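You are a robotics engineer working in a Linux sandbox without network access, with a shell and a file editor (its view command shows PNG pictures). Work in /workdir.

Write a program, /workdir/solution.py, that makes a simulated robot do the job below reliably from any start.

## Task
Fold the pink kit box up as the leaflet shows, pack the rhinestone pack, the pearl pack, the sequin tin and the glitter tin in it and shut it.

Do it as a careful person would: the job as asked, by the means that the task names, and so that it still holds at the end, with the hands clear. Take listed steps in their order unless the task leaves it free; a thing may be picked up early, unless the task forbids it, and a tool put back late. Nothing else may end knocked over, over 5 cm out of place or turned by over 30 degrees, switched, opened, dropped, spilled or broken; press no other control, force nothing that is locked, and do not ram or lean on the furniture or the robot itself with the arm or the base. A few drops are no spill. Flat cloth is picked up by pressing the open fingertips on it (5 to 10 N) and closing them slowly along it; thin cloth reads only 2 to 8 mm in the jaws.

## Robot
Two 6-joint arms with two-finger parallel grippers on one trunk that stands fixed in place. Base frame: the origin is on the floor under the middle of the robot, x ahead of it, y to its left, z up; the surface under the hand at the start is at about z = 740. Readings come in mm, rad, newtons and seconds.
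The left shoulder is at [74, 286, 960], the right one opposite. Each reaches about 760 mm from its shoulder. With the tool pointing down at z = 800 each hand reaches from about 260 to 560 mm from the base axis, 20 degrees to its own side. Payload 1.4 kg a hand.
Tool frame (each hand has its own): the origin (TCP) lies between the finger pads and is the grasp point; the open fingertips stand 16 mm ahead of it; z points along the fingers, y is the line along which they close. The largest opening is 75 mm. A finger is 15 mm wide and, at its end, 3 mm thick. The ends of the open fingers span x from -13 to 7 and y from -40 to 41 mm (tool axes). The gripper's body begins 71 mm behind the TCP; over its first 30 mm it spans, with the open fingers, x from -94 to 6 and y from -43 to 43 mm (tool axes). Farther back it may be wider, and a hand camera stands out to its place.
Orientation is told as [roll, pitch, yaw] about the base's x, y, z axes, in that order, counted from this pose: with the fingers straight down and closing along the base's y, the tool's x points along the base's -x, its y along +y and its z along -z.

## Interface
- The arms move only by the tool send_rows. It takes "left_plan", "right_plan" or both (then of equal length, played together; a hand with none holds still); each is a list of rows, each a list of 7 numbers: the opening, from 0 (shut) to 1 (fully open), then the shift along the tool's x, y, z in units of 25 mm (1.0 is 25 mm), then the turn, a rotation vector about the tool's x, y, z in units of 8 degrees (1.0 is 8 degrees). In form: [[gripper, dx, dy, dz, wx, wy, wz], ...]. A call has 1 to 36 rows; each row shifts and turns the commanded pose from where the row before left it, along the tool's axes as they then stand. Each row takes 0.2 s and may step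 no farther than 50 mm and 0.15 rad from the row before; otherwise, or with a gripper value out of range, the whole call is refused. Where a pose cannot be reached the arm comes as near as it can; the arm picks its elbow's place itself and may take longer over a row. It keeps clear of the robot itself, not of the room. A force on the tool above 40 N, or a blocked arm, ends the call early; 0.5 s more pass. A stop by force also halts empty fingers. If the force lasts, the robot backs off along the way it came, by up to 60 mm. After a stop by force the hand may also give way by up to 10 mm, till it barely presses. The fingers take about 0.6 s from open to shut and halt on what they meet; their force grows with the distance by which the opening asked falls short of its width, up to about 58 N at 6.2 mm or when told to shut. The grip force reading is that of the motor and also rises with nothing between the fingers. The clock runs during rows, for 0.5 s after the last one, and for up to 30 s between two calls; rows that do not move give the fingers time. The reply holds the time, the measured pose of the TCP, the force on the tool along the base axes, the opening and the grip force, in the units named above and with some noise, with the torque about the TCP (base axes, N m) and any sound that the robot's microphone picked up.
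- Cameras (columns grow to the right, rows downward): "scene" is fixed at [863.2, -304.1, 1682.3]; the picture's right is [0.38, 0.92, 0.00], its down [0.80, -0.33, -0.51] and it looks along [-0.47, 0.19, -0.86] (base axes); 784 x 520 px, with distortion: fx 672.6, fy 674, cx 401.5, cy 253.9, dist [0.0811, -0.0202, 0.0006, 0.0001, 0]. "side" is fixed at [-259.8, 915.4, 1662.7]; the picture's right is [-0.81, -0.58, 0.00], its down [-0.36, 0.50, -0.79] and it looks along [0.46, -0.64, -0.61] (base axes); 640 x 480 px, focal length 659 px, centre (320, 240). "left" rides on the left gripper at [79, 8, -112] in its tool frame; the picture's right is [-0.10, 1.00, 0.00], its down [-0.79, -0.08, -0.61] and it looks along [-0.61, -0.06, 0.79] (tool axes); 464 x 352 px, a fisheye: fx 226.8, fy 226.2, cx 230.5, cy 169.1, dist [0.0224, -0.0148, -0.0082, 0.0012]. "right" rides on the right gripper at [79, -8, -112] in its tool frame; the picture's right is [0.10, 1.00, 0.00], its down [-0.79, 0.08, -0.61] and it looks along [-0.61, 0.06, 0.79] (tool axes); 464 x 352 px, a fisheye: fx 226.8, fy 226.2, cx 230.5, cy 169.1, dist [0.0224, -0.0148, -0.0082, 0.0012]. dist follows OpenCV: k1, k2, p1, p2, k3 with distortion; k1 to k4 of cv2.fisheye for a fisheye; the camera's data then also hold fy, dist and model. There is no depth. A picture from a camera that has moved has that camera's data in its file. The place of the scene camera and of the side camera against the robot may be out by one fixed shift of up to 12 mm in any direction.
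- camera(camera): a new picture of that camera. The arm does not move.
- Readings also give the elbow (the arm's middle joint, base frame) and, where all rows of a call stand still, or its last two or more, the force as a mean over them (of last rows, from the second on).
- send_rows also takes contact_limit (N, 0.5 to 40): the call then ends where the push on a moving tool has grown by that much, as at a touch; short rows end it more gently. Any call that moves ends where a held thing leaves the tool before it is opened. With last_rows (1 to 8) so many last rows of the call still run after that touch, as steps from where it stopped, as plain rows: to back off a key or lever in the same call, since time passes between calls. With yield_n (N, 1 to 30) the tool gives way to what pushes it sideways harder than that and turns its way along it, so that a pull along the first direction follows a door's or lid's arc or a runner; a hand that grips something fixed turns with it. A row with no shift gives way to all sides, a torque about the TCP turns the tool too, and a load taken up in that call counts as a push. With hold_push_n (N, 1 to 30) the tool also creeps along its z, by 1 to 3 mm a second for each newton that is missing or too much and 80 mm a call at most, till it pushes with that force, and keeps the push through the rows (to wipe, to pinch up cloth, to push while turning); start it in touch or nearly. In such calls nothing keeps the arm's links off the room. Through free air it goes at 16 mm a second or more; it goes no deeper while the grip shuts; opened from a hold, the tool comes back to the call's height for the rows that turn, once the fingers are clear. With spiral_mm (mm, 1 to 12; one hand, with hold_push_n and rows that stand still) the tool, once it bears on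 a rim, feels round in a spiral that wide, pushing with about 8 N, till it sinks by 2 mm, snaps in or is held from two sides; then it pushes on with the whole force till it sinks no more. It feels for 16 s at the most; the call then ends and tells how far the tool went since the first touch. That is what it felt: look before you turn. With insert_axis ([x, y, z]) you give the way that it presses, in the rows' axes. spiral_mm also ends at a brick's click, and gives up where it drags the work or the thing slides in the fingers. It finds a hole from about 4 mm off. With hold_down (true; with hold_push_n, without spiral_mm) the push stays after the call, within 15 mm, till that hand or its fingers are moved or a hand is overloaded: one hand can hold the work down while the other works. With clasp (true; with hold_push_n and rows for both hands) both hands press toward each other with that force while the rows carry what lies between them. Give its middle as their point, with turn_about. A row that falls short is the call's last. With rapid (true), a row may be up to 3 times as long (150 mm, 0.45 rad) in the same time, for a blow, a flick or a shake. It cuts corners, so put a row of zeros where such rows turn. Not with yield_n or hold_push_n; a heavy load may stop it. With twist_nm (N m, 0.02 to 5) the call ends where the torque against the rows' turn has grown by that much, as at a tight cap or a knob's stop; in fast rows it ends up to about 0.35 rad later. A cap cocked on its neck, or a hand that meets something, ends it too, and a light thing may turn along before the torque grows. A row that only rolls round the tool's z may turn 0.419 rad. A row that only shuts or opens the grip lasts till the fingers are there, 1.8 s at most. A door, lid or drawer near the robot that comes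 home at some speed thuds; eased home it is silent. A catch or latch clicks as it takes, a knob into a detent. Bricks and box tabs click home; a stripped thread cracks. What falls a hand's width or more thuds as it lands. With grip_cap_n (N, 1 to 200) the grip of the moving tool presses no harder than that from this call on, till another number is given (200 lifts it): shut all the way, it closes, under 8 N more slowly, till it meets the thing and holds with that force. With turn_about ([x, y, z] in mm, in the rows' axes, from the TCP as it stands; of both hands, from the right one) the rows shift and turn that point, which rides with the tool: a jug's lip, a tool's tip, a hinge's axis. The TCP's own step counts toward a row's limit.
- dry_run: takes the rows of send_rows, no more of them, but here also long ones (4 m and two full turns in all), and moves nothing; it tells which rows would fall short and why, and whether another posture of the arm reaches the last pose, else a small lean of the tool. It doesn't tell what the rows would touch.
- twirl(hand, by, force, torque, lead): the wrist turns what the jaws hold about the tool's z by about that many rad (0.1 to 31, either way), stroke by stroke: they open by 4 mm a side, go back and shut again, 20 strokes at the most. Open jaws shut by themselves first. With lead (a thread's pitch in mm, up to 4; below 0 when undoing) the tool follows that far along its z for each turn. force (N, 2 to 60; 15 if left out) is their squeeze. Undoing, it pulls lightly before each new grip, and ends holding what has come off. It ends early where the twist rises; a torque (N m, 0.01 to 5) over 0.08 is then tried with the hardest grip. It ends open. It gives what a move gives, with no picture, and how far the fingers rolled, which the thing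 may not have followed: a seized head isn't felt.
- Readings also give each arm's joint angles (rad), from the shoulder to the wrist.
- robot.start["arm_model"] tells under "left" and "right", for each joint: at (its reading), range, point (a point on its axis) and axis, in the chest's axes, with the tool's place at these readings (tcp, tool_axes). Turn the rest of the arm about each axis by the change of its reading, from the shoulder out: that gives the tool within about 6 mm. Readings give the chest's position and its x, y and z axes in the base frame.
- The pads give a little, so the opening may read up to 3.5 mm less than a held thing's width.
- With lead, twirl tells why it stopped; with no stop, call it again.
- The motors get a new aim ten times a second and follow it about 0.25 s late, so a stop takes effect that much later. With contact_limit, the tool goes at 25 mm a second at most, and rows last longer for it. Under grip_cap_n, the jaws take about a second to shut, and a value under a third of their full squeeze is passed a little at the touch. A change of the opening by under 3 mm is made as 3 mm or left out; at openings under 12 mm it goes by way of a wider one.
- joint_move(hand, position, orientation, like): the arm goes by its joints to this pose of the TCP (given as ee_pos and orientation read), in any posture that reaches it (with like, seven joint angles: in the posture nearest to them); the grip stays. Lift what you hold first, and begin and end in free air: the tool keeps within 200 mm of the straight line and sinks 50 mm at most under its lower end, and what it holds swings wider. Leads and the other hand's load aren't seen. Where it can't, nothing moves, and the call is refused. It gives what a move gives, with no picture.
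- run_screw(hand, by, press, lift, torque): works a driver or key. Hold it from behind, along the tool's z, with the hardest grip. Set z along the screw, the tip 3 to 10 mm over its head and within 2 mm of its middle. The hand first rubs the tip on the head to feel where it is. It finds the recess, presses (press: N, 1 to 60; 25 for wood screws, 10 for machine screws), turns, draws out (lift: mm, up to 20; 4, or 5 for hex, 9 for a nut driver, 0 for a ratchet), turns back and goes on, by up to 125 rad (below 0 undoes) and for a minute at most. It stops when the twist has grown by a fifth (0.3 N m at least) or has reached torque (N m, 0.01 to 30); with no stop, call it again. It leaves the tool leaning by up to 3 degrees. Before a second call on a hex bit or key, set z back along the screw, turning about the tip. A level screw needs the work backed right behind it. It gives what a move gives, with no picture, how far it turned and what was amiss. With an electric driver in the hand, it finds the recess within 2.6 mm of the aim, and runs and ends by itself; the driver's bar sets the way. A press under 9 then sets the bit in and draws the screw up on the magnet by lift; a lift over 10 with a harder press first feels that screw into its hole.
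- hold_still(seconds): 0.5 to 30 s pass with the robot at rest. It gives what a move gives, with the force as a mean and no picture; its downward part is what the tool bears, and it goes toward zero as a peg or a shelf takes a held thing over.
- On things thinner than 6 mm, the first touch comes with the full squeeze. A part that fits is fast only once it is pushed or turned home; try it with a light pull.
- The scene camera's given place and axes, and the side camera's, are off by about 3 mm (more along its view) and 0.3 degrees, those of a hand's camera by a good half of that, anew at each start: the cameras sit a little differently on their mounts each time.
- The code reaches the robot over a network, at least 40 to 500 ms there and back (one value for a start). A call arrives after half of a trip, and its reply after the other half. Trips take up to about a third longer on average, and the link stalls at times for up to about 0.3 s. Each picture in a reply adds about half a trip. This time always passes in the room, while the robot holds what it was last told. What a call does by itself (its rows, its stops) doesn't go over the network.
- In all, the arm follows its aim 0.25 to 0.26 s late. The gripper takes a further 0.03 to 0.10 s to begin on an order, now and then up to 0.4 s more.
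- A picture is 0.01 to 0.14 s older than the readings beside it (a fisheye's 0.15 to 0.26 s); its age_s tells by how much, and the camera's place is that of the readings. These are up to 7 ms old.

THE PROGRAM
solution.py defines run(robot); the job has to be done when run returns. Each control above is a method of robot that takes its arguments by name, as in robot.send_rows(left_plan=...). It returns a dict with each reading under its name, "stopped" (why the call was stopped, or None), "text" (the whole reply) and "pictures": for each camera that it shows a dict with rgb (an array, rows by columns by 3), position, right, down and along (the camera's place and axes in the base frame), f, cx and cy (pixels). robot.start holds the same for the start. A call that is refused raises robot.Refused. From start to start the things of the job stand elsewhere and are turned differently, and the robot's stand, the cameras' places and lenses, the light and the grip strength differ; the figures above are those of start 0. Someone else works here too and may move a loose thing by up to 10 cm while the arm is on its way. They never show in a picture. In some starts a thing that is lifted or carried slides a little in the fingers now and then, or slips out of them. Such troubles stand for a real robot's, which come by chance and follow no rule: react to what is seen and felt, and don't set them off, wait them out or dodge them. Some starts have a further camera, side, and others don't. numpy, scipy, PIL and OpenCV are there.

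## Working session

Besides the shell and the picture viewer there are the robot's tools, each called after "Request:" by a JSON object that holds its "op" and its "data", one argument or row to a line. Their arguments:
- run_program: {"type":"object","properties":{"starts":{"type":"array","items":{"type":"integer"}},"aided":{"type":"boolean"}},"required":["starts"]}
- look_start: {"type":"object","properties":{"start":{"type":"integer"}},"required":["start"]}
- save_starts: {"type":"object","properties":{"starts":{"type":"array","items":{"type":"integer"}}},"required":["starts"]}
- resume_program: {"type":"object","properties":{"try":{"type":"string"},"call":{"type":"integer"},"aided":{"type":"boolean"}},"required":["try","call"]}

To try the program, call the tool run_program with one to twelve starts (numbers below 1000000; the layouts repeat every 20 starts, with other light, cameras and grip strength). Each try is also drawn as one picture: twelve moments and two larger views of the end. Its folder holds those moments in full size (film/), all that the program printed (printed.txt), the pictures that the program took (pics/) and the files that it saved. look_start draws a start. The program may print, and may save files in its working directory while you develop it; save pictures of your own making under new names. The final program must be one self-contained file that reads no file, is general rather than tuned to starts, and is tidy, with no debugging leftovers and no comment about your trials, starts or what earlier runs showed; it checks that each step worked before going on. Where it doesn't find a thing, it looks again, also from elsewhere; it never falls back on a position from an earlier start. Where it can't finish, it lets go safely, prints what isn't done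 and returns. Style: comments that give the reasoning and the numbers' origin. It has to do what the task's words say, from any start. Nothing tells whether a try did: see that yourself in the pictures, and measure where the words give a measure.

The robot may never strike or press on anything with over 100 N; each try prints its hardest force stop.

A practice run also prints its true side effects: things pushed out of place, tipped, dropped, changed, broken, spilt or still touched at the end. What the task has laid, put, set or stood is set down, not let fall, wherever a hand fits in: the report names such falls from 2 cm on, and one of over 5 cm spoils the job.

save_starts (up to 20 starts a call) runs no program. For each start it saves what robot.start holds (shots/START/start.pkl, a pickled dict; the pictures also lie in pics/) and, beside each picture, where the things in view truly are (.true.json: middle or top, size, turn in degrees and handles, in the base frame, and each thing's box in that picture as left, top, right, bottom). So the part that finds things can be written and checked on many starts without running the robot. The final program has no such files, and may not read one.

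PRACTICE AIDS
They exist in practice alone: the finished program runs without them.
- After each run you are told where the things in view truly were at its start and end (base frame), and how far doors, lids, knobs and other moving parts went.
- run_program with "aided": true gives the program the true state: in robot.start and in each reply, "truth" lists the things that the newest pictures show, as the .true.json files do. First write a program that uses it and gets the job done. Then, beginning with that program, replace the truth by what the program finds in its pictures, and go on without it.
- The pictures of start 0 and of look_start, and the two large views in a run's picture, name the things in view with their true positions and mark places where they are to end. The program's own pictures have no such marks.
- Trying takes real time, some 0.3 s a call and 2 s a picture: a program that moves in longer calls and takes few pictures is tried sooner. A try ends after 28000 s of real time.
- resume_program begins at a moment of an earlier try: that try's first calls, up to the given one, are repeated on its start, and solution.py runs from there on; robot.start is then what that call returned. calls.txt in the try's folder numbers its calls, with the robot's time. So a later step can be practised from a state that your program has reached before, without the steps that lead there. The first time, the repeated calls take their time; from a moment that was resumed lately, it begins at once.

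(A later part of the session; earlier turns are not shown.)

```bash
cd /workdir; ls; ls src; wc -l src/*
```

```text
__pycache__
a1.py
a10.py
a11.py
a2.py
a3.py
a4.py
a5.py
a6.py
a7.py
a8.py
a9.py
arm.py
arm_old.py
b1.py
b2.py
b3.py
b4.py
b5.py
box.py
cal19.pkl
caldata.pkl
cam.py
camc.py
dev.py
dev0.py
dev2.py
dev3.py
dev4.py
e1.py
e10.py
e11.py
e12.py
e13.py
e14.py
e15.py
e16.py
e17.py
e18.py
e19.py
e2.py
e20.py
e21.py
e3.py
e4.py
e5.py
e6.py
e7.py
e8.py
e9.py
flat.py
geo.py
head.py
jl.py
kin.py
lib.py
lib0.py
lv.py
mk.sh
mock.py
pics
runs
see.py
sh.py
shots
solution.py
src
start0
t1.py
t2.py
tr.py
v
vt.py
00_head.py
01_geo.py
02_arm.py
03_cam.py
04_box.py
05_see.py
06_find.py
   16 src/00_head.py
  123 src/01_geo.py
  246 src/02_arm.py
   47 src/03_cam.py
   73 src/04_box.py
  181 src/05_see.py
  129 src/06_find.py
  815 total
```

```bash
cd /workdir; cat src/00_head.py src/01_geo.py src/02_arm.py src/03_cam.py
```

```text
"""Folds the pink kit box, packs the two packs and the two tins in it and shuts it.

The program keeps a model of the box (its place and the angle of every crease) and fits it to the
pictures after every step. The flat blank also serves as the target on which the cameras and both
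arms are calibrated. Folded card springs back, so flaps are bent well past their place and held
there; only the lid's flap is left springy, since its push on the front wall keeps the lid shut.
Lengths are in mm, forces in N, and angles in degrees unless they belong to joints.
"""
import itertools
import math

import cv2
import numpy as np
from scipy.optimize import least_squares
from scipy.spatial.transform import Rotation

# ---------------------------------------------------------------- geometry

X, Y, Z = np.eye(3)
DOWN = np.diag([-1.0, 1.0, -1.0])  # the tool's axes at orientation [0, 0, 0]


class Failed(Exception):
    """A step cannot be done, or did not work."""


class Stopped(Failed):
    """The robot ended a move early."""


def unit(v):
    v = np.asarray(v, float)
    return v / np.linalg.norm(v, axis=-1, keepdims=True)


def expm(w):
    return Rotation.from_rotvec(w).as_matrix()


def rotvec(R):
    return Rotation.from_matrix(R).as_rotvec()


def spin(axis, angle):
    """Rotation(s) about the x, y or z axis (0, 1, 2), in rad."""
    angle = np.asarray(angle, float)
    R = np.zeros(angle.shape + (3, 3))
    i, j = (axis + 1) % 3, (axis + 2) % 3
    R[..., axis, axis] = 1
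    R[..., i, i] = R[..., j, j] = np.cos(angle)
    R[..., j, i] = np.sin(angle)
    R[..., i, j] = -R[..., j, i]
    return R


def rot(axis, degrees):
    return expm(np.multiply.outer(np.radians(degrees), unit(axis)))


def pose(R, p):
    R, p = np.asarray(R, float), np.asarray(p, float)
    T = np.zeros(np.broadcast_shapes(R.shape[:-2], p.shape[:-1]) + (4, 4))
    T[..., :3, :3], T[..., :3, 3], T[..., 3, 3] = R, p, 1
    return T


def shift(p):
    return pose(np.eye(3), p)


def twist(x):
    return pose(expm(x[3:]), x[:3])


def inv(T):
    R = np.swapaxes(T[..., :3, :3], -1, -2)
    return pose(R, -(R @ T[..., :3, 3:])[..., 0])


def app(T, p):
    """Point(s) p moved by the pose(s) T."""
    p = np.asarray(p, float)
    if p.ndim == 1:
        return T[..., :3, :3] @ p + T[..., :3, 3]
    return p @ np.swapaxes(T[..., :3, :3], -1, -2) + T[..., None, :3, 3]


def square(M):
    """The rotation nearest to a matrix of rounded axes."""
    U, _, V = np.linalg.svd(M)
    return U @ V


def between(A, B, t):
    """Pose(s) at the fraction(s) t of the straight way from A to B."""
    turn = np.multiply.outer(t, rotvec(A[:3, :3].T @ B[:3, :3]))
    return pose(A[:3, :3] @ expm(turn), A[:3, 3] + np.multiply.outer(t, B[:3, 3] - A[:3, 3]))


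def gap(A, B):
    """Distance (mm) and angle (rad) between two poses."""
    return np.linalg.norm(A[:3, 3] - B[:3, 3]), np.linalg.norm(rotvec(A[:3, :3].T @ B[:3, :3]))


def heading(v):
    return math.degrees(math.atan2(v[1], v[0]))


def wrap(degrees):
    return (degrees + 180) % 360 - 180


def polar(radius, degrees):
    return radius * np.array([math.cos(math.radians(degrees)), math.sin(math.radians(degrees))])


def grid(*axes):
    """All combinations of these values, one flat array for each axis."""
    return [g.ravel() for g in np.meshgrid(*axes, indexing="ij")]


def lean(x_heading, toward=0, by=0):
    """Tool axes: x points to x_heading, then the fingers are leaned so that they point toward that heading."""
    x_heading, toward, by = np.radians(np.broadcast_arrays(x_heading, toward, by))
    return spin(2, toward) @ spin(1, -by) @ spin(2, x_heading - toward + math.pi) @ DOWN


def hinged(F, degrees):
    """The motion that folds about the crease F by this angle."""
    return F @ pose(spin(1, -math.radians(degrees)), np.zeros(3)) @ inv(F)


def apart(middles, radii, other_middles, other_radii):
    """The least distance between two sets of balls."""
    squares = ((middles ** 2).sum(-1)[..., :, None] + (other_middles ** 2).sum(-1)[..., None, :]
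               - 2 * middles @ np.swapaxes(other_middles, -1, -2))
    return (np.sqrt(np.maximum(squares, 0)) - radii[:, None] - other_radii).min((-1, -2))


# ---------------------------------------------------------------- the arms

JOINTS = [0, 1, 3, 4, 5, 6]  # the third of the seven readings is a dummy
AXES = (2, 1, 1, 1, 0, 2)  # yaw, three pitches, swing, roll
STIFFNESS = np.array([80, 80, 80, 10, 10, 10])  # N m per rad of the joints' servos
LAG = np.array([4, 15, 11, 10, 8, 7]) / 1000  # rad by which friction holds each joint back
TIP = np.array([-2.5, 0, 16])  # the middle of the fingertips' ends, in tool axes

# The readings come from the motors, so the true hand lies elsewhere. What explains that, with the
# spread expected of each part: joint zeros, joint scales, sag (rad per m of lever), backlash,
# the place of the arm's foot and that of the tool.
ERROR_SPREAD = np.r_[[0.03, 0.03, 0.03, 0.07, 0.05, 0.05], [0.008] * 6, [0.01, 0.02, 0.02, 0.08, 0.08, 0.08],
                     [0.0015] * 6, [25.0] * 3, [0.012] * 3, [1.5] * 3, [0.006] * 3]
ERROR_MEAN = np.r_[[0, 0.01, 0.01, 0.04, 0, 0], [0] * 12, [-0.0027, -0.001, -0.001, -0.0015, -0.0005, -0.0005],
                   [20, 0, 0], [0] * 9]

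# Balls that cover an arm: link (upper arm, forearm, two wrist links), place on the link, radius.
ARM_BALLS = np.array([
    [1, 130, 0, 0, 35], [1, 200, 0, 0, 35], [1, 264, 0, 0, 45], [2, 40, 0, 40, 40], [2, 90, 0, 38, 32],
    [2, 140, 0, 22, 35], [2, 195, 0, 12, 32], [2, 255, 0, -2, 49], [3, 39, 0, -26, 28], [3, 70, 0, -79, 34],
    [3, 19, 0, -79, 31], [4, 0, 0, 0, 33], [4, 0, 0, -32, 32]], float)
# Balls that cover the hand, in tool axes: place, radius, and how the ball moves with the jaws.
HAND_BALLS = np.array(
    [[-42, 0, -108, 32, 0], [84, 0, -116, 14, 0], [55, 0, -122, 8, 0], [25, 0, -128, 8, 0]]
    + [[x, s * y, z, r, s * jaw] for s in (1, -1) for x, y, z, r, jaw in [
        (-78, 27, -86, 17, 0), (-44, 27, -86, 17, 0), (-10, 27, -86, 17, 0),
        (-6, 14, -58, 14, 1), (-32, 13, -58, 14, 1), (-58, 11, -60, 13, 1), (-84, 9, -62, 11, 1),
        (-4, 9, -34, 10, 1), (-22, 8, -32, 10, 1), (-40, 7, -40, 9, 1),
        (0, 5, -14, 6, 1), (-12, 5, -14, 6, 1), (-24, 5, -17, 6, 1), (1, 3, 0, 4, 1), (-13, 3, -1, 4, 1)]], float)


class Arm:
    """One arm: its kinematics, its errors as far as they are known, and what it was last told."""

    def __init__(self, start, hand):
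        self.hand, self.side = hand, 1 if hand == "left" else -1
        self.take_model(start["arm_model"][hand], pose(square(np.array(start["chest axes"]).T), start["chest position"]))
        self.set_errors(np.zeros(len(ERROR_MEAN)))
        self.grip = 75.0
        self.touch = TIP  # where on the tool it pushes
        self.way = np.zeros(6)  # the way each joint last turned
        self.shots = []
        self.read(start)
        self.rebase()

    def take_model(self, model, chest):
        """Brings the given joints into the form: yaw, three pitches in one plane, swing, roll."""
        points = app(chest, np.array(model["point"])[JOINTS])
        axes = unit(np.array(model["axis"])[JOINTS] @ chest[:3, :3].T)
        tool = chest @ pose(square(np.array(model["tool_axes"]).T), model["tcp"])
        self.q0, self.limits = np.array(model["at"])[JOINTS], np.array(model["range"])[JOINTS]
        out = np.cross(axes[1], Z)
        out *= np.sign(out @ (points[3] - points[0]))
        self.foot = points[0] * [1, 1, 0]
        plane = pose(spin(2, math.atan2(out[1], out[0])), self.foot)
        p, a, tool = app(inv(plane), points), axes @ plane[:3, :3], inv(plane) @ tool
        forward = a[4] * np.sign(a[4] @ (p[4] - p[3]))
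        wrist = p[4] + forward * (forward @ (p[5] - p[4]))  # where the last two axes cross
        pitch = [math.atan2(-v[2], v[0]) for v in (p[2] - p[1], p[3] - p[2], forward)]
        hand = spin(1, -pitch[2]) @ tool[:3, :3] @ DOWN
        self.t0 = np.array([math.atan2(out[1], out[0]), pitch[0], pitch[1] - pitch[0], pitch[2] - pitch[1],
                            math.atan2(-hand[1, 2], hand[2, 2]), math.atan2(-hand[0, 1], hand[0, 0])])
        self.sign = np.sign([a[0, 2], a[1, 1], a[2, 1], a[3, 1], a[4] @ forward, -a[5] @ tool[:3, 2]])
        self.steps = np.array([self.foot, p[1] * [1, 0, 1], X * np.linalg.norm(p[2] - p[1]), X * np.linalg.norm(p[3] - p[2]),
                               spin(1, -pitch[2]) @ (wrist - p[3]) * [1, 0, 1], np.zeros(3)])
        self.tool = np.eye(4)
        self.tool = inv(self.links(self.q0)[5]) @ plane @ tool

    def set_errors(self, e):
        self.errors = e
        self.backlash = e[18:24]
        self.foot_error = shift(self.foot + 900 * Z) @ twist(e[24:30]) @ shift(-self.foot - 900 * Z)
        self.tool_error = twist(e[30:36])

    def read(self, reply):
        self.motors = np.array(reply[self.hand + "_joint angles"])[JOINTS]
        self.width = reply[self.hand + "_width"]
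        self.squeeze = reply[self.hand + "_grasp_force"]

    def rebase(self):
        """After a stop the robot takes the measured pose as its command."""
        self.sent = self.q, np.zeros(3), self.width if self.grip else 0.0
        self.command = self.nominal(self.motors)
        self.cancel()

    def cancel(self):
        """Forgets the rows that were queued but not sent."""
        self.queue = []
        self.q_goal, self.push, self.grip = self.sent

    @property
    def q(self):
        return self.motors + self.backlash * self.way

    @property
    def pose(self):
        return self.fk(self.q)

    @property
    def goal(self):
        return self.fk(self.q_goal)

    def links(self, q):
        t = self.t0 + self.sign * (np.asarray(q) - self.q0)
        frames, T = [], np.eye(4)
        for i, axis in enumerate(AXES):
            T = T @ pose(spin(axis, t[..., i]), self.steps[i])
            frames.append(T)
        return frames

    def nominal(self, q):
        """The tool's pose as the robot reckons it."""
        return self.links(q)[5] @ self.tool

    def levers(self, q):
        """Lever (m) of the hand's weight about each joint."""
        frames = self.links(q)
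        weight = app(frames[5] @ self.tool, [-35, 0, -110])
        return self.sign * np.stack([(np.cross(weight - T[..., :3, 3], -Z) * T[..., :3, axis]).sum(-1)
                                     for T, axis in zip(frames, AXES)], -1) / 1000

    def bend(self, q):
        e = self.errors
        return e[:6] + e[6:12] * (q - self.q0) + e[12:18] * self.levers(q)

    def true_links(self, q):
        return [self.foot_error @ T for T in self.links(q + self.bend(q))]

    def fk(self, q):
        """The tool's true pose."""
        return self.true_links(q)[5] @ self.tool @ self.tool_error

    def ik(self, G):
        """Joint angles for true pose(s), and how far (rad) they stay from the joints' ends."""
        F = inv(self.foot_error) @ G @ inv(self.tool @ self.tool_error)
        w = F[..., :3, 3] - self.foot
        yaw = np.arctan2(w[..., 1], w[..., 0])
        R = spin(2, -yaw) @ F[..., :3, :3]
        pitch = np.arctan2(R[..., 0, 2], R[..., 2, 2])
        swing = np.arcsin(np.clip(-R[..., 1, 2], -1, 1))
        roll = np.arctan2(R[..., 1, 0], R[..., 1, 1])
        offset = spin(1, pitch) @ self.steps[4] + self.steps[1]
        out, down = np.hypot(w[..., 0], w[..., 1]) - offset[..., 0], offset[..., 2] - w[..., 2]
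        l1, l2 = self.steps[2, 0], self.steps[3, 0]
        stretch = (out ** 2 + down ** 2 - l1 ** 2 - l2 ** 2) / (2 * l1 * l2)
        elbow = np.arccos(np.clip(stretch, -1, 1))
        shoulder = np.arctan2(down, out) - np.arctan2(l2 * np.sin(elbow), l1 + l2 * np.cos(elbow))
        t = np.stack([yaw, shoulder, elbow, pitch - shoulder - elbow, swing, roll], -1)
        true = self.q0 + self.sign * (t - self.t0)
        q = true - self.bend(true - self.bend(true))
        spare = np.minimum(q - self.limits[:, 0], self.limits[:, 1] - q).min(-1)
        return q, np.minimum(spare, 3 * (0.97 - stretch))  # a straight elbow counts as an end

    def balls(self, q, width, nominal=False):
        """Middles and radii of the balls that cover arm and hand."""
        frames = self.links(q) if nominal else self.true_links(q)
        arm = [app(frames[int(b[0])], b[1:4])[..., None, :] for b in ARM_BALLS]
        hand = HAND_BALLS[:, :3] + np.outer(HAND_BALLS[:, 4] * width / 2, Y)
        return np.concatenate(arm + [app(frames[5] @ self.tool, hand)], -2), np.r_[ARM_BALLS[:, 4], HAND_BALLS[:, 3]]

    def line(self, A, B, step):
        """Joint angles, one set a row, along the straight line between two poses."""
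        distance, angle = gap(A, B)
        n = max(1, math.ceil(distance / step - 0.05), math.ceil(angle / min(0.1, step / 100)))
        q, spare = self.ik(between(A, B, np.arange(1, n + 1) / n))
        if spare.min() < 0.035:
            raise Failed(f"the {self.hand} arm does not reach {B[:3, 3].round()}")
        return list(q)

    def swing(self, q0, q1, step=40):
        """Joint angles, one set a row, straight in the joints."""
        distance, angle = gap(self.fk(q0), self.fk(q1))
        n = max(1, math.ceil(1.2 * distance / step), math.ceil(angle / 0.09), math.ceil(np.abs(q1 - q0).max() / 0.1))
        return list(np.linspace(q0, q1, n + 1)[1:])

    def add(self, path, push=None, grip=None):
        """Queues these joint angles. The push (N) and the opening (mm) change evenly on the way."""
        start = np.r_[self.push, self.grip]
        self.push = self.push if push is None else np.asarray(push, float)
        self.grip = self.grip if grip is None else grip
        for q, rest in zip(path, np.linspace(start, np.r_[self.push, self.grip], len(path) + 1)[1:]):
            self.queue.append((q, rest[:3], rest[3]))
        self.q_goal = self.queue[-1][0]
        return self

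    def to(self, G=None, step=30, push=None, grip=None, rows=1):
        """Queues a straight move, in rows that change the push by 3 N at most."""
        A = self.goal
        G = A if G is None else G
        rows = max(rows, 0 if push is None else math.ceil(np.linalg.norm(push - self.push) / 3))
        path = self.line(A, G, step)
        if len(path) < rows:
            path = list(self.ik(between(A, G, np.arange(1, rows + 1) / rows))[0])
        return self.add(path, push, grip)

    def give(self, q, push):
        """How far the soft joints are bent by pushing with this force at the fingertip."""
        frames = self.true_links(q)
        tip = app(frames[5] @ self.tool, self.touch)
        torques = [(np.cross(tip - T[..., :3, 3], push) * T[..., :3, axis]).sum(-1) for T, axis in zip(frames, AXES)]
        return self.sign * np.stack(torques, -1) / 1000 / STIFFNESS

    def lead(self, q, push):
        """How far the commanded pose has to run ahead of the hand to make this push."""
        return np.linalg.norm((self.nominal(q + self.give(q, push)) - self.nominal(q))[..., :3, 3], axis=-1)

    def lag(self):
        """By how much the fingertips have stayed behind their goal."""
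        return app(self.pose, TIP) - app(self.goal, TIP)

    def rows(self, count):
        """The next rows of the queue. Each joint is told more by what friction, backlash and the push take."""
        rows, steps, self.queue = [], self.queue[:count], self.queue[count:]
        for q, push, grip in steps + steps[-1:] * (count - len(steps)):
            self.way = np.clip(self.way + (q - self.sent[0]) / 0.002, -1, 1)
            self.sent = q, push, grip
            T = self.nominal(np.clip(q + (LAG - self.backlash) * self.way + self.give(q, push),
                                     self.limits[:, 0] + 0.02, self.limits[:, 1] - 0.02))
            distance, angle = gap(self.command, T)
            T = between(self.command, T, min(1, 49 / max(distance, 1e-6), 0.147 / max(angle, 1e-6)))
            step, self.command = inv(self.command) @ T, T
            rows.append([float(v) for v in np.r_[np.clip(grip / 75, 0, 1), step[:3, 3] / 25,
                                                 np.degrees(rotvec(step[:3, :3])) / 8]])
        return rows

    def calibrate(self):
        """Fits the errors to the shots: tool poses seen by the hand camera, each with its weight matrix."""
        motors, ways, seen, weights = (np.array(x) for x in zip(*self.shots))
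        unseen, at_start = inv(seen), self.nominal(self.q0)[:3, 3]

        def misfit(x):
            self.set_errors(ERROR_MEAN + x * ERROR_SPREAD)
            T = self.fk(np.vstack([motors + self.backlash * ways, self.q0]))
            D = unseen @ T[:-1]
            e = weights @ np.concatenate([D[:, :3, 3], rotvec(D[:, :3, :3])], 1)[..., None]
            # In the start posture the fingertips are only some millimetres from their reading.
            return np.r_[e.ravel(), (T[-1, :3, 3] - at_start) / 7, x]

        fit = least_squares(misfit, (self.errors - ERROR_MEAN) / ERROR_SPREAD, loss="soft_l1", f_scale=2.5)
        left_over = np.linalg.norm(misfit(fit.x)[:6 * len(seen)].reshape(-1, 6), axis=1)
        if len(seen) > 4 and left_over.max() > 15:  # that picture was misread
            del self.shots[left_over.argmax()]
            self.calibrate()



# ---------------------------------------------------------------- cameras

class Cam:
    """One picture with its lens. T is the camera's pose (right, down, along), at first as given."""

    def __init__(self, picture):
        self.rgb = picture["rgb"]
        self.f = np.array([picture["f"], picture.get("fy", picture["f"])])
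        self.c = np.array([picture["cx"], picture["cy"]])
        self.fisheye = picture.get("model") == "fisheye"
        self.dist = np.array(picture.get("dist", np.zeros(5)), float)
        axes = np.column_stack([picture["right"], picture["down"], picture["along"]])
        self.T = pose(square(axes), picture["position"])

    def project(self, points, T=None):
        p = app(inv(self.T if T is None else T), np.atleast_2d(points))
        k = self.dist
        if self.fisheye:
            r = np.hypot(p[..., 0], p[..., 1]) + 1e-9
            t = np.arctan2(r, p[..., 2])
            t2 = np.minimum(t * t, 2.0)
            scale = t * (1 + t2 * (k[0] + t2 * (k[1] + t2 * (k[2] + t2 * k[3])))) / r
            return p[..., :2] * scale[..., None] * self.f + self.c
        depth = np.maximum(p[..., 2], 1.0)
        x, y = p[..., 0] / depth, p[..., 1] / depth
        r2 = np.minimum(x * x + y * y, 1.5)
        scale = 1 + r2 * (k[0] + r2 * (k[1] + r2 * k[4]))
        return np.stack([x * scale + 2 * k[2] * x * y + k[3] * (r2 + 2 * x * x),
                         y * scale + k[2] * (r2 + 2 * y * y) + 2 * k[3] * x * y], -1) * self.f + self.c

    def rays(self, pixels):
        """Unit directions, in the camera's axes, of these pixels."""
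        n, k = (np.atleast_2d(pixels) - self.c) / self.f, self.dist
        if self.fisheye:
            r = t = np.linalg.norm(n, axis=1) + 1e-9
            for _ in range(8):
                t2 = np.minimum(t * t, 2.0)
                t = r / (1 + t2 * (k[0] + t2 * (k[1] + t2 * (k[2] + t2 * k[3]))))
            return np.column_stack([n * (np.sin(t) / r)[:, None], np.cos(t)])
        n = cv2.undistortPoints(n[:, None], np.eye(3), k)[:, 0]
        return unit(np.column_stack([n, np.ones(len(n))]))

    def on_plane(self, pixels, z):
        d = self.rays(pixels) @ self.T[:3, :3].T
        return self.T[:3, 3] + d * ((z - self.T[2, 3]) / d[:, 2])[:, None]
```

```bash
cd /workdir; cat src/04_box.py src/05_see.py
```

```text
# ---------------------------------------------------------------- the box

# The flat blank, in mm from the middle of its base and of the card's 3 mm: u across, v toward the lid.
# Each panel: the panel it hangs on, a point on the crease, the heading away from the crease, its outline.
def mirrored(half):
    return half + [(-u, v) for u, v in half[::-1]]


PANELS = {
    "base": (None, (0, 0), 0, mirrored([(81.5, -86.5), (81.5, 86.5)])),
    "front wall": ("base", (0, -86.5), -90, mirrored([(80.5, -139.5), (80.5, -86.5)])),
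    "wall top": ("front wall", (0, -139.5), -90, mirrored([(79.7, -146.5), (79.7, -139.5)])),
    "inner wall": ("wall top", (0, -146.5), -90, mirrored(
        [(26, -197), (29, -200), (61, -200), (64, -197), (76, -197), (79.5, -146.5)])),
    "back wall": ("base", (0, 86.5), 90, mirrored([(80.5, 86.5), (80.5, 139.5)])),
    "lid": ("back wall", (0, 139.5), 90, mirrored([(76.5, 139.5), (76.5, 303)])),
    "lid flap": ("lid", (0, 303), 90, mirrored([(73, 303), (59.3, 349.3)])),
}
for _name, _s in (("left", -1), ("right", 1)):
    for _part, (_parent, _at, _out, _shape) in {
        " side": ("base", (81.5, 0), 90 - 90 * _s, [(81.5, -83), (134.4, -83), (134.4, 84.5), (81.5, 84.5)]),
        " front ear": (_name + " side", (108, -83), -90, [(84.5, -142.7), (122.3, -142.7), (132.7, -122.7), (132.7, -83), (84.5, -83)]),
        " back ear": (_name + " side", (108, 84.5), 90, [(84.5, 84.5), (132.7, 84.5), (132.7, 124.7), (122.3, 144.3), (84.5, 144.3)]),
        " lid wing": ("lid", (75.5, 225), 90 - 90 * _s, [(75.5, 146), (87.7, 150), (96.3, 156.7), (110, 175), (121, 196.7),
                                                         (121, 281.3), (75.5, 298.6)]),
    }.items():
        PANELS[_name + _part] = (_parent, (_s * _at[0], _at[1]), _out, [(_s * u, v) for u, v in _shape][::_s])
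CREASES = {name: pose(rot(Z, out), (*at, 0)) for name, (_, at, out, _) in PANELS.items()}


def carried(name):
    """This panel and all that hang on it."""
    return [name] + [n for child in PANELS if PANELS[child][0] == name for n in carried(child)]


class Box:
    """The box as it is believed to be: the pose of its base and the angle of each crease."""

    def __init__(self, T, angles=None):
        self.T = T
        self.angles = dict.fromkeys(PANELS, 0.0) | (angles or {})

    def folded(self, angles):
        return Box(self.T, self.angles | angles)

    def frames(self):
        """For each panel, the pose that takes its place on the flat blank to its place in the room."""
        frames = {None: self.T}
        for name, (parent, *_) in PANELS.items():
            fold = pose(spin(1, -math.radians(self.angles[name])), np.zeros(3))
            frames[name] = frames[parent] @ CREASES[name] @ fold @ inv(CREASES[name])
        del frames[None]
        return frames

    def crease(self, name):
        """A frame on the crease: x toward the panel where it lies unfolded, z the way that it folds."""
        return self.frames()[PANELS[name][0]] @ CREASES[name]

    def outlines(self):
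        """The corners of each panel."""
        return {name: app(T, np.pad(PANELS[name][3], ((0, 0), (0, 1)))) for name, T in self.frames().items()}

    def room(self, middles, radii, but=()):
        """How far these balls stay from the card."""
        least = np.full(middles.shape[:-2], np.inf)
        for name, T in self.frames().items():
            if name not in but:
                p, outline = app(inv(T), middles), np.array(PANELS[name][3])
                beside = np.maximum(np.maximum(outline.min(0) - p[..., :2], p[..., :2] - outline.max(0)), 0)
                least = np.minimum(least, (np.sqrt((beside ** 2).sum(-1) + p[..., 2] ** 2) - radii - 1.5).min(-1))
        return least


# ---------------------------------------------------------------- seeing the box

NAMES = list(PANELS)
PLAN_CORNER = np.array([-150, -220])
PLAN = np.full((590, 300), -1, np.int16)  # which panel lies at each square millimetre of the blank
for _i, _name in enumerate(NAMES):
    cv2.fillPoly(PLAN, [np.int32((np.array(PANELS[_name][3]) - PLAN_CORNER) * 16)], _i, shift=4)


def panel_at(p):
    i = np.clip(np.rint(p[..., :2] - PLAN_CORNER), 0, [299, 589]).astype(int)
    return PLAN[i[..., 1], i[..., 0]]


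def edge_points(step=6):
    """Points along the panels' outlines: panel, place, outward normal, and the crease they lie on (-1: a cut)."""
    found = []
    for i, (name, (parent, _, _, outline)) in enumerate(PANELS.items()):
        for a, b in zip(np.array(outline), np.roll(outline, -1, 0)):
            length = np.linalg.norm(b - a)
            normal = unit([b[1] - a[1], a[0] - b[0], 0])
            for t in np.linspace(3, length - 3, max(1, round(length / step))) if length > 9 else []:
                p = np.r_[a + (b - a) * t / length, 0]
                j = int(panel_at(p + 1.6 * normal))
                crease = -1 if j < 0 or j == i else i if NAMES[j] == parent else j if PANELS[NAMES[j]][0] == name else -1
                found.append((i, p, normal, crease))
    return [np.array(x) for x in zip(*found)]


EDGE_PANEL, EDGE_AT, EDGE_NORMAL, EDGE_CREASE = edge_points()


def is_card(rgb):
    """Pink in the shade, up to white where the picture is overexposed."""
    r, g, b = np.moveaxis(rgb, -1, 0)
    return (r > 1.12 * g + 6) & (b > 0.72 * g) & (r > 50) | (r > 200) & (r > g - 12)


class View(Cam):
    """A picture made ready for finding edges. The balls are the parts of the robot that may hide things."""

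    def __init__(self, picture, balls):
        super().__init__(picture)
        self.balls = balls
        self.given = self.T  # its pose before any fit
        self.doubt = (7.0, 0.006)  # about that pose: mm and rad
        self.smooth = cv2.GaussianBlur(self.rgb.astype("f4"), (0, 0), 0.7)

    def colours(self, pixels):
        p = np.ascontiguousarray(pixels, "f4")
        return cv2.remap(self.smooth, p.reshape(len(p), -1, 2), None, cv2.INTER_LINEAR).reshape(p.shape[:-1] + (3,))

    def sees(self, points, frames=(), own=None):
        """Which points are in the picture and hidden neither by the robot nor by other panels."""
        eye, p = self.T[:3, 3], self.project(points)
        reach = np.linalg.norm(points - eye, axis=1)
        rays = (points - eye) / reach[:, None]
        seen = (p > 6).all(1) & (p < np.array(self.rgb.shape[1::-1]) - 7).all(1) & (rays @ self.T[:3, 2] > 0.5)
        middles, radii = self.balls[0] - eye, self.balls[1]
        along = rays @ middles.T
        hit = ((middles ** 2).sum(1) - along ** 2 < (radii + 0.008 * along) ** 2) & (along > radii + 15) & (along < reach[:, None])
        seen &= ~hit.any(1)
        for i, T in enumerate(frames):
            start, way = app(inv(T), eye), rays @ T[:3, :3]
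            for face in (-1.5, 1.5):
                t = (face - start[2]) / np.where(np.abs(way[:, 2]) < 1e-6, 1e-6, way[:, 2])
                seen &= ~((t > 0) & (t < reach - 5) & (own != i) & (panel_at(start + way * t[:, None]) == i))
        return seen

    def edges(self, box, only=NAMES):
        """The box's edges as this picture should show them: the rim of each panel's near face."""
        frames = np.array(list(box.frames().values()))
        fold = np.array([box.angles[n] for n in NAMES])[EDGE_CREASE] * (EDGE_CREASE >= 0)
        k = np.flatnonzero(((EDGE_CREASE < 0) | (fold > 25)) & np.isin(EDGE_PANEL, [NAMES.index(n) for n in only]))
        T, normal = frames[EDGE_PANEL[k]], EDGE_NORMAL[k]
        eye = unit(app(inv(T), self.T[:3, 3]) - EDGE_AT[k])
        up = np.sign(eye[:, 2])
        # Inside a fold the two faces meet short of the crease.
        at = EDGE_AT[k] + np.outer(1.5 * up, Z) - normal * (1.5 * np.tan(np.radians(np.minimum(fold[k], 120)) / 2) * (up > 0))[:, None]
        cut = (EDGE_CREASE[k] < 0) & ((eye * normal).sum(1) > 0)  # the card's thickness shows
        offsets = np.stack([0 * normal, np.cross(Z, normal), normal, np.outer(-3 * up * cut, Z)], 1)
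        points = app(T, at[:, None] + offsets)
        keep = self.sees(points[:, 0], frames, EDGE_PANEL[k]) & (np.abs(eye[:, 2]) > 0.1)
        p = self.project(points[keep].reshape(-1, 3)).reshape(-1, 4, 2)
        across = unit((p[:, 1] - p[:, 0])[:, ::-1] * [1, -1] + 1e-9)
        across *= np.sign(((p[:, 2] - p[:, 0]) * across).sum(1))[:, None]
        return dict(panel=EDGE_PANEL[k][keep], at=at[keep], point=points[keep, 0], pixel=p[:, 0], across=across,
                    band=((p[:, 3] - p[:, 0]) * across).sum(1), crease=EDGE_CREASE[k][keep] >= 0)

    def contrast(self, edges, steps):
        """How well each edge fits when shifted across itself by these steps (pixels): 0 to 1."""
        along = edges["across"][:, None, ::-1] * [1, -1]

        def colour(offset):
            p = edges["pixel"][:, None] + (steps + offset)[..., None] * edges["across"][:, None]
            return (self.colours(p - 1.5 * along) + self.colours(p) + self.colours(p + 1.5 * along)) / 3

        def change(offset):
            return np.linalg.norm(np.log((colour(offset - 0.9) + 15) / (colour(offset + 0.9) + 15)), axis=-1)

        zero = np.zeros((len(along), 1))
        strength = np.maximum((change(zero) + change(edges["band"][:, None])) / 2 - 0.02, 0)
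        return strength / (strength + 0.2) * is_card(colour(zero - 2.0))

    def support(self, box, only):
        """The summed contrast along the box's edges, less what any line through the picture would get."""
        edges = self.edges(box, only)
        return (self.contrast(edges, np.array([-0.8, 0, 0.8])).max(1) - 0.15).sum() if len(edges["at"]) else 0.0


def fit_box(box, views, free, doubt, ranges, only=NAMES):
    """Fits the box's place, the free creases and the views' poses to the edges of these panels.

    The edges are sought within the ranges (pixels), one after the other. Returns the box and the share
    of its edges that were found."""
    spread = np.r_[doubt, doubt, doubt / 150, [4.0] * len(free), np.repeat([view.doubt for view in views], 3)]
    n = 3 + len(free)

    def unpack(x):
        x = x * spread
        angles = {name: box.angles[name] + d for name, d in zip(free, x[3:n])}
        return (Box(box.T @ pose(spin(2, x[2]), [x[0], x[1], 0]), box.angles | angles),
                [view.given @ twist(d) for view, d in zip(views, x[n:].reshape(-1, 6))])

    def misfit(x):
        moved, eyes = unpack(x)
        frames = np.array(list(moved.frames().values()))
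        pixels = [view.project(app(frames[e["panel"]], e["at"][:, None])[:, 0], eye) for view, eye, e in zip(views, eyes, found)]
        return np.concatenate([((p - e["pixel"]) * e["across"]).sum(1) for p, e in zip(pixels, found)])

    x = np.zeros(len(spread))
    for reach in ranges:
        moved, eyes = unpack(x)
        found, weights = [], []
        for view, eye in zip(views, eyes):
            view.T = eye
            # The fixed cameras stand far off, so the same shift is fewer pixels in them.
            e, steps = view.edges(moved, only), np.arange(-reach - 0.5, reach + 0.6, 0.5) * (1 if view.fisheye else 0.7)
            if len(e["at"]):
                c = view.contrast(e, steps)
                i, k = np.argmax((c * (1 - 0.4 * (steps / steps[-1]) ** 2))[:, 1:-1], 1) + 1, np.arange(len(c))
                before, best, after = c[k, i - 1], c[k, i], c[k, i + 1]
                fine = np.clip(0.5 * (before - after) / np.minimum(before - 2 * best + after, -1e-4), -1, 1)
                e["pixel"] = e["pixel"] + (steps[i] + fine * (steps[1] - steps[0]))[:, None] * e["across"]
                weights.append(np.clip((best - 0.1) / 0.3, 0, 1) * np.where(e["crease"], 0.3, 1))
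            found.append(e)
        if sum(w.sum() for w in weights) < 15:
            return box, 0.0
        weights, r = np.concatenate(weights), misfit(x)
        J = np.column_stack([(misfit(x + d) - r) / 0.01 for d in 0.01 * np.eye(len(x))])
        dx = np.zeros(len(x))
        for scale in np.geomspace(reach, max(0.7, reach / 4), 6):
            # Neighbouring points err alike, so each counts as if it were good to only 2.5 px.
            w = weights / (1 + ((r + J @ dx) / scale) ** 2) ** 2 / 2.5 ** 2
            dx = -np.linalg.solve(J.T @ (w[:, None] * J) + np.eye(len(x)), J.T @ (w * r) + x)
        x = x + dx
    moved, eyes = unpack(x)
    for view, eye in zip(views, eyes):
        view.T = eye
    cuts = ~np.concatenate([e["crease"] for e in found])
    return moved, ((np.abs(misfit(x)) < 1.3) & (weights > 0.3))[cuts].sum() / max(cuts.sum(), 30)


def best_choice(box, views, choices):
    """The box folded in that one of these ways which the views support best."""
    panels = {n for name in choices[0] for n in carried(name)}
    return max((box.folded(choice) for choice in choices), key=lambda b: sum(view.support(b, panels) for view in views))


def any_angle(name):
    return [{name: angle} for angle in np.arange(0, 125, 2.0)]


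def pose_weight(view, box, mount):
    """The matrix that turns an error in the tool's pose into the rms shift of the edges, in fifths of a pixel."""
    e = view.edges(box)
    J = np.column_stack([((view.project(e["point"], view.T @ inv(mount) @ twist(d) @ mount) - e["pixel"]) * e["across"]).sum(1) / d.max()
                         for d in np.diag([0.1] * 3 + [0.001] * 3)])
    return np.linalg.cholesky(J.T @ J / len(J) + 1e-9 * np.eye(6)).T / 0.2
```

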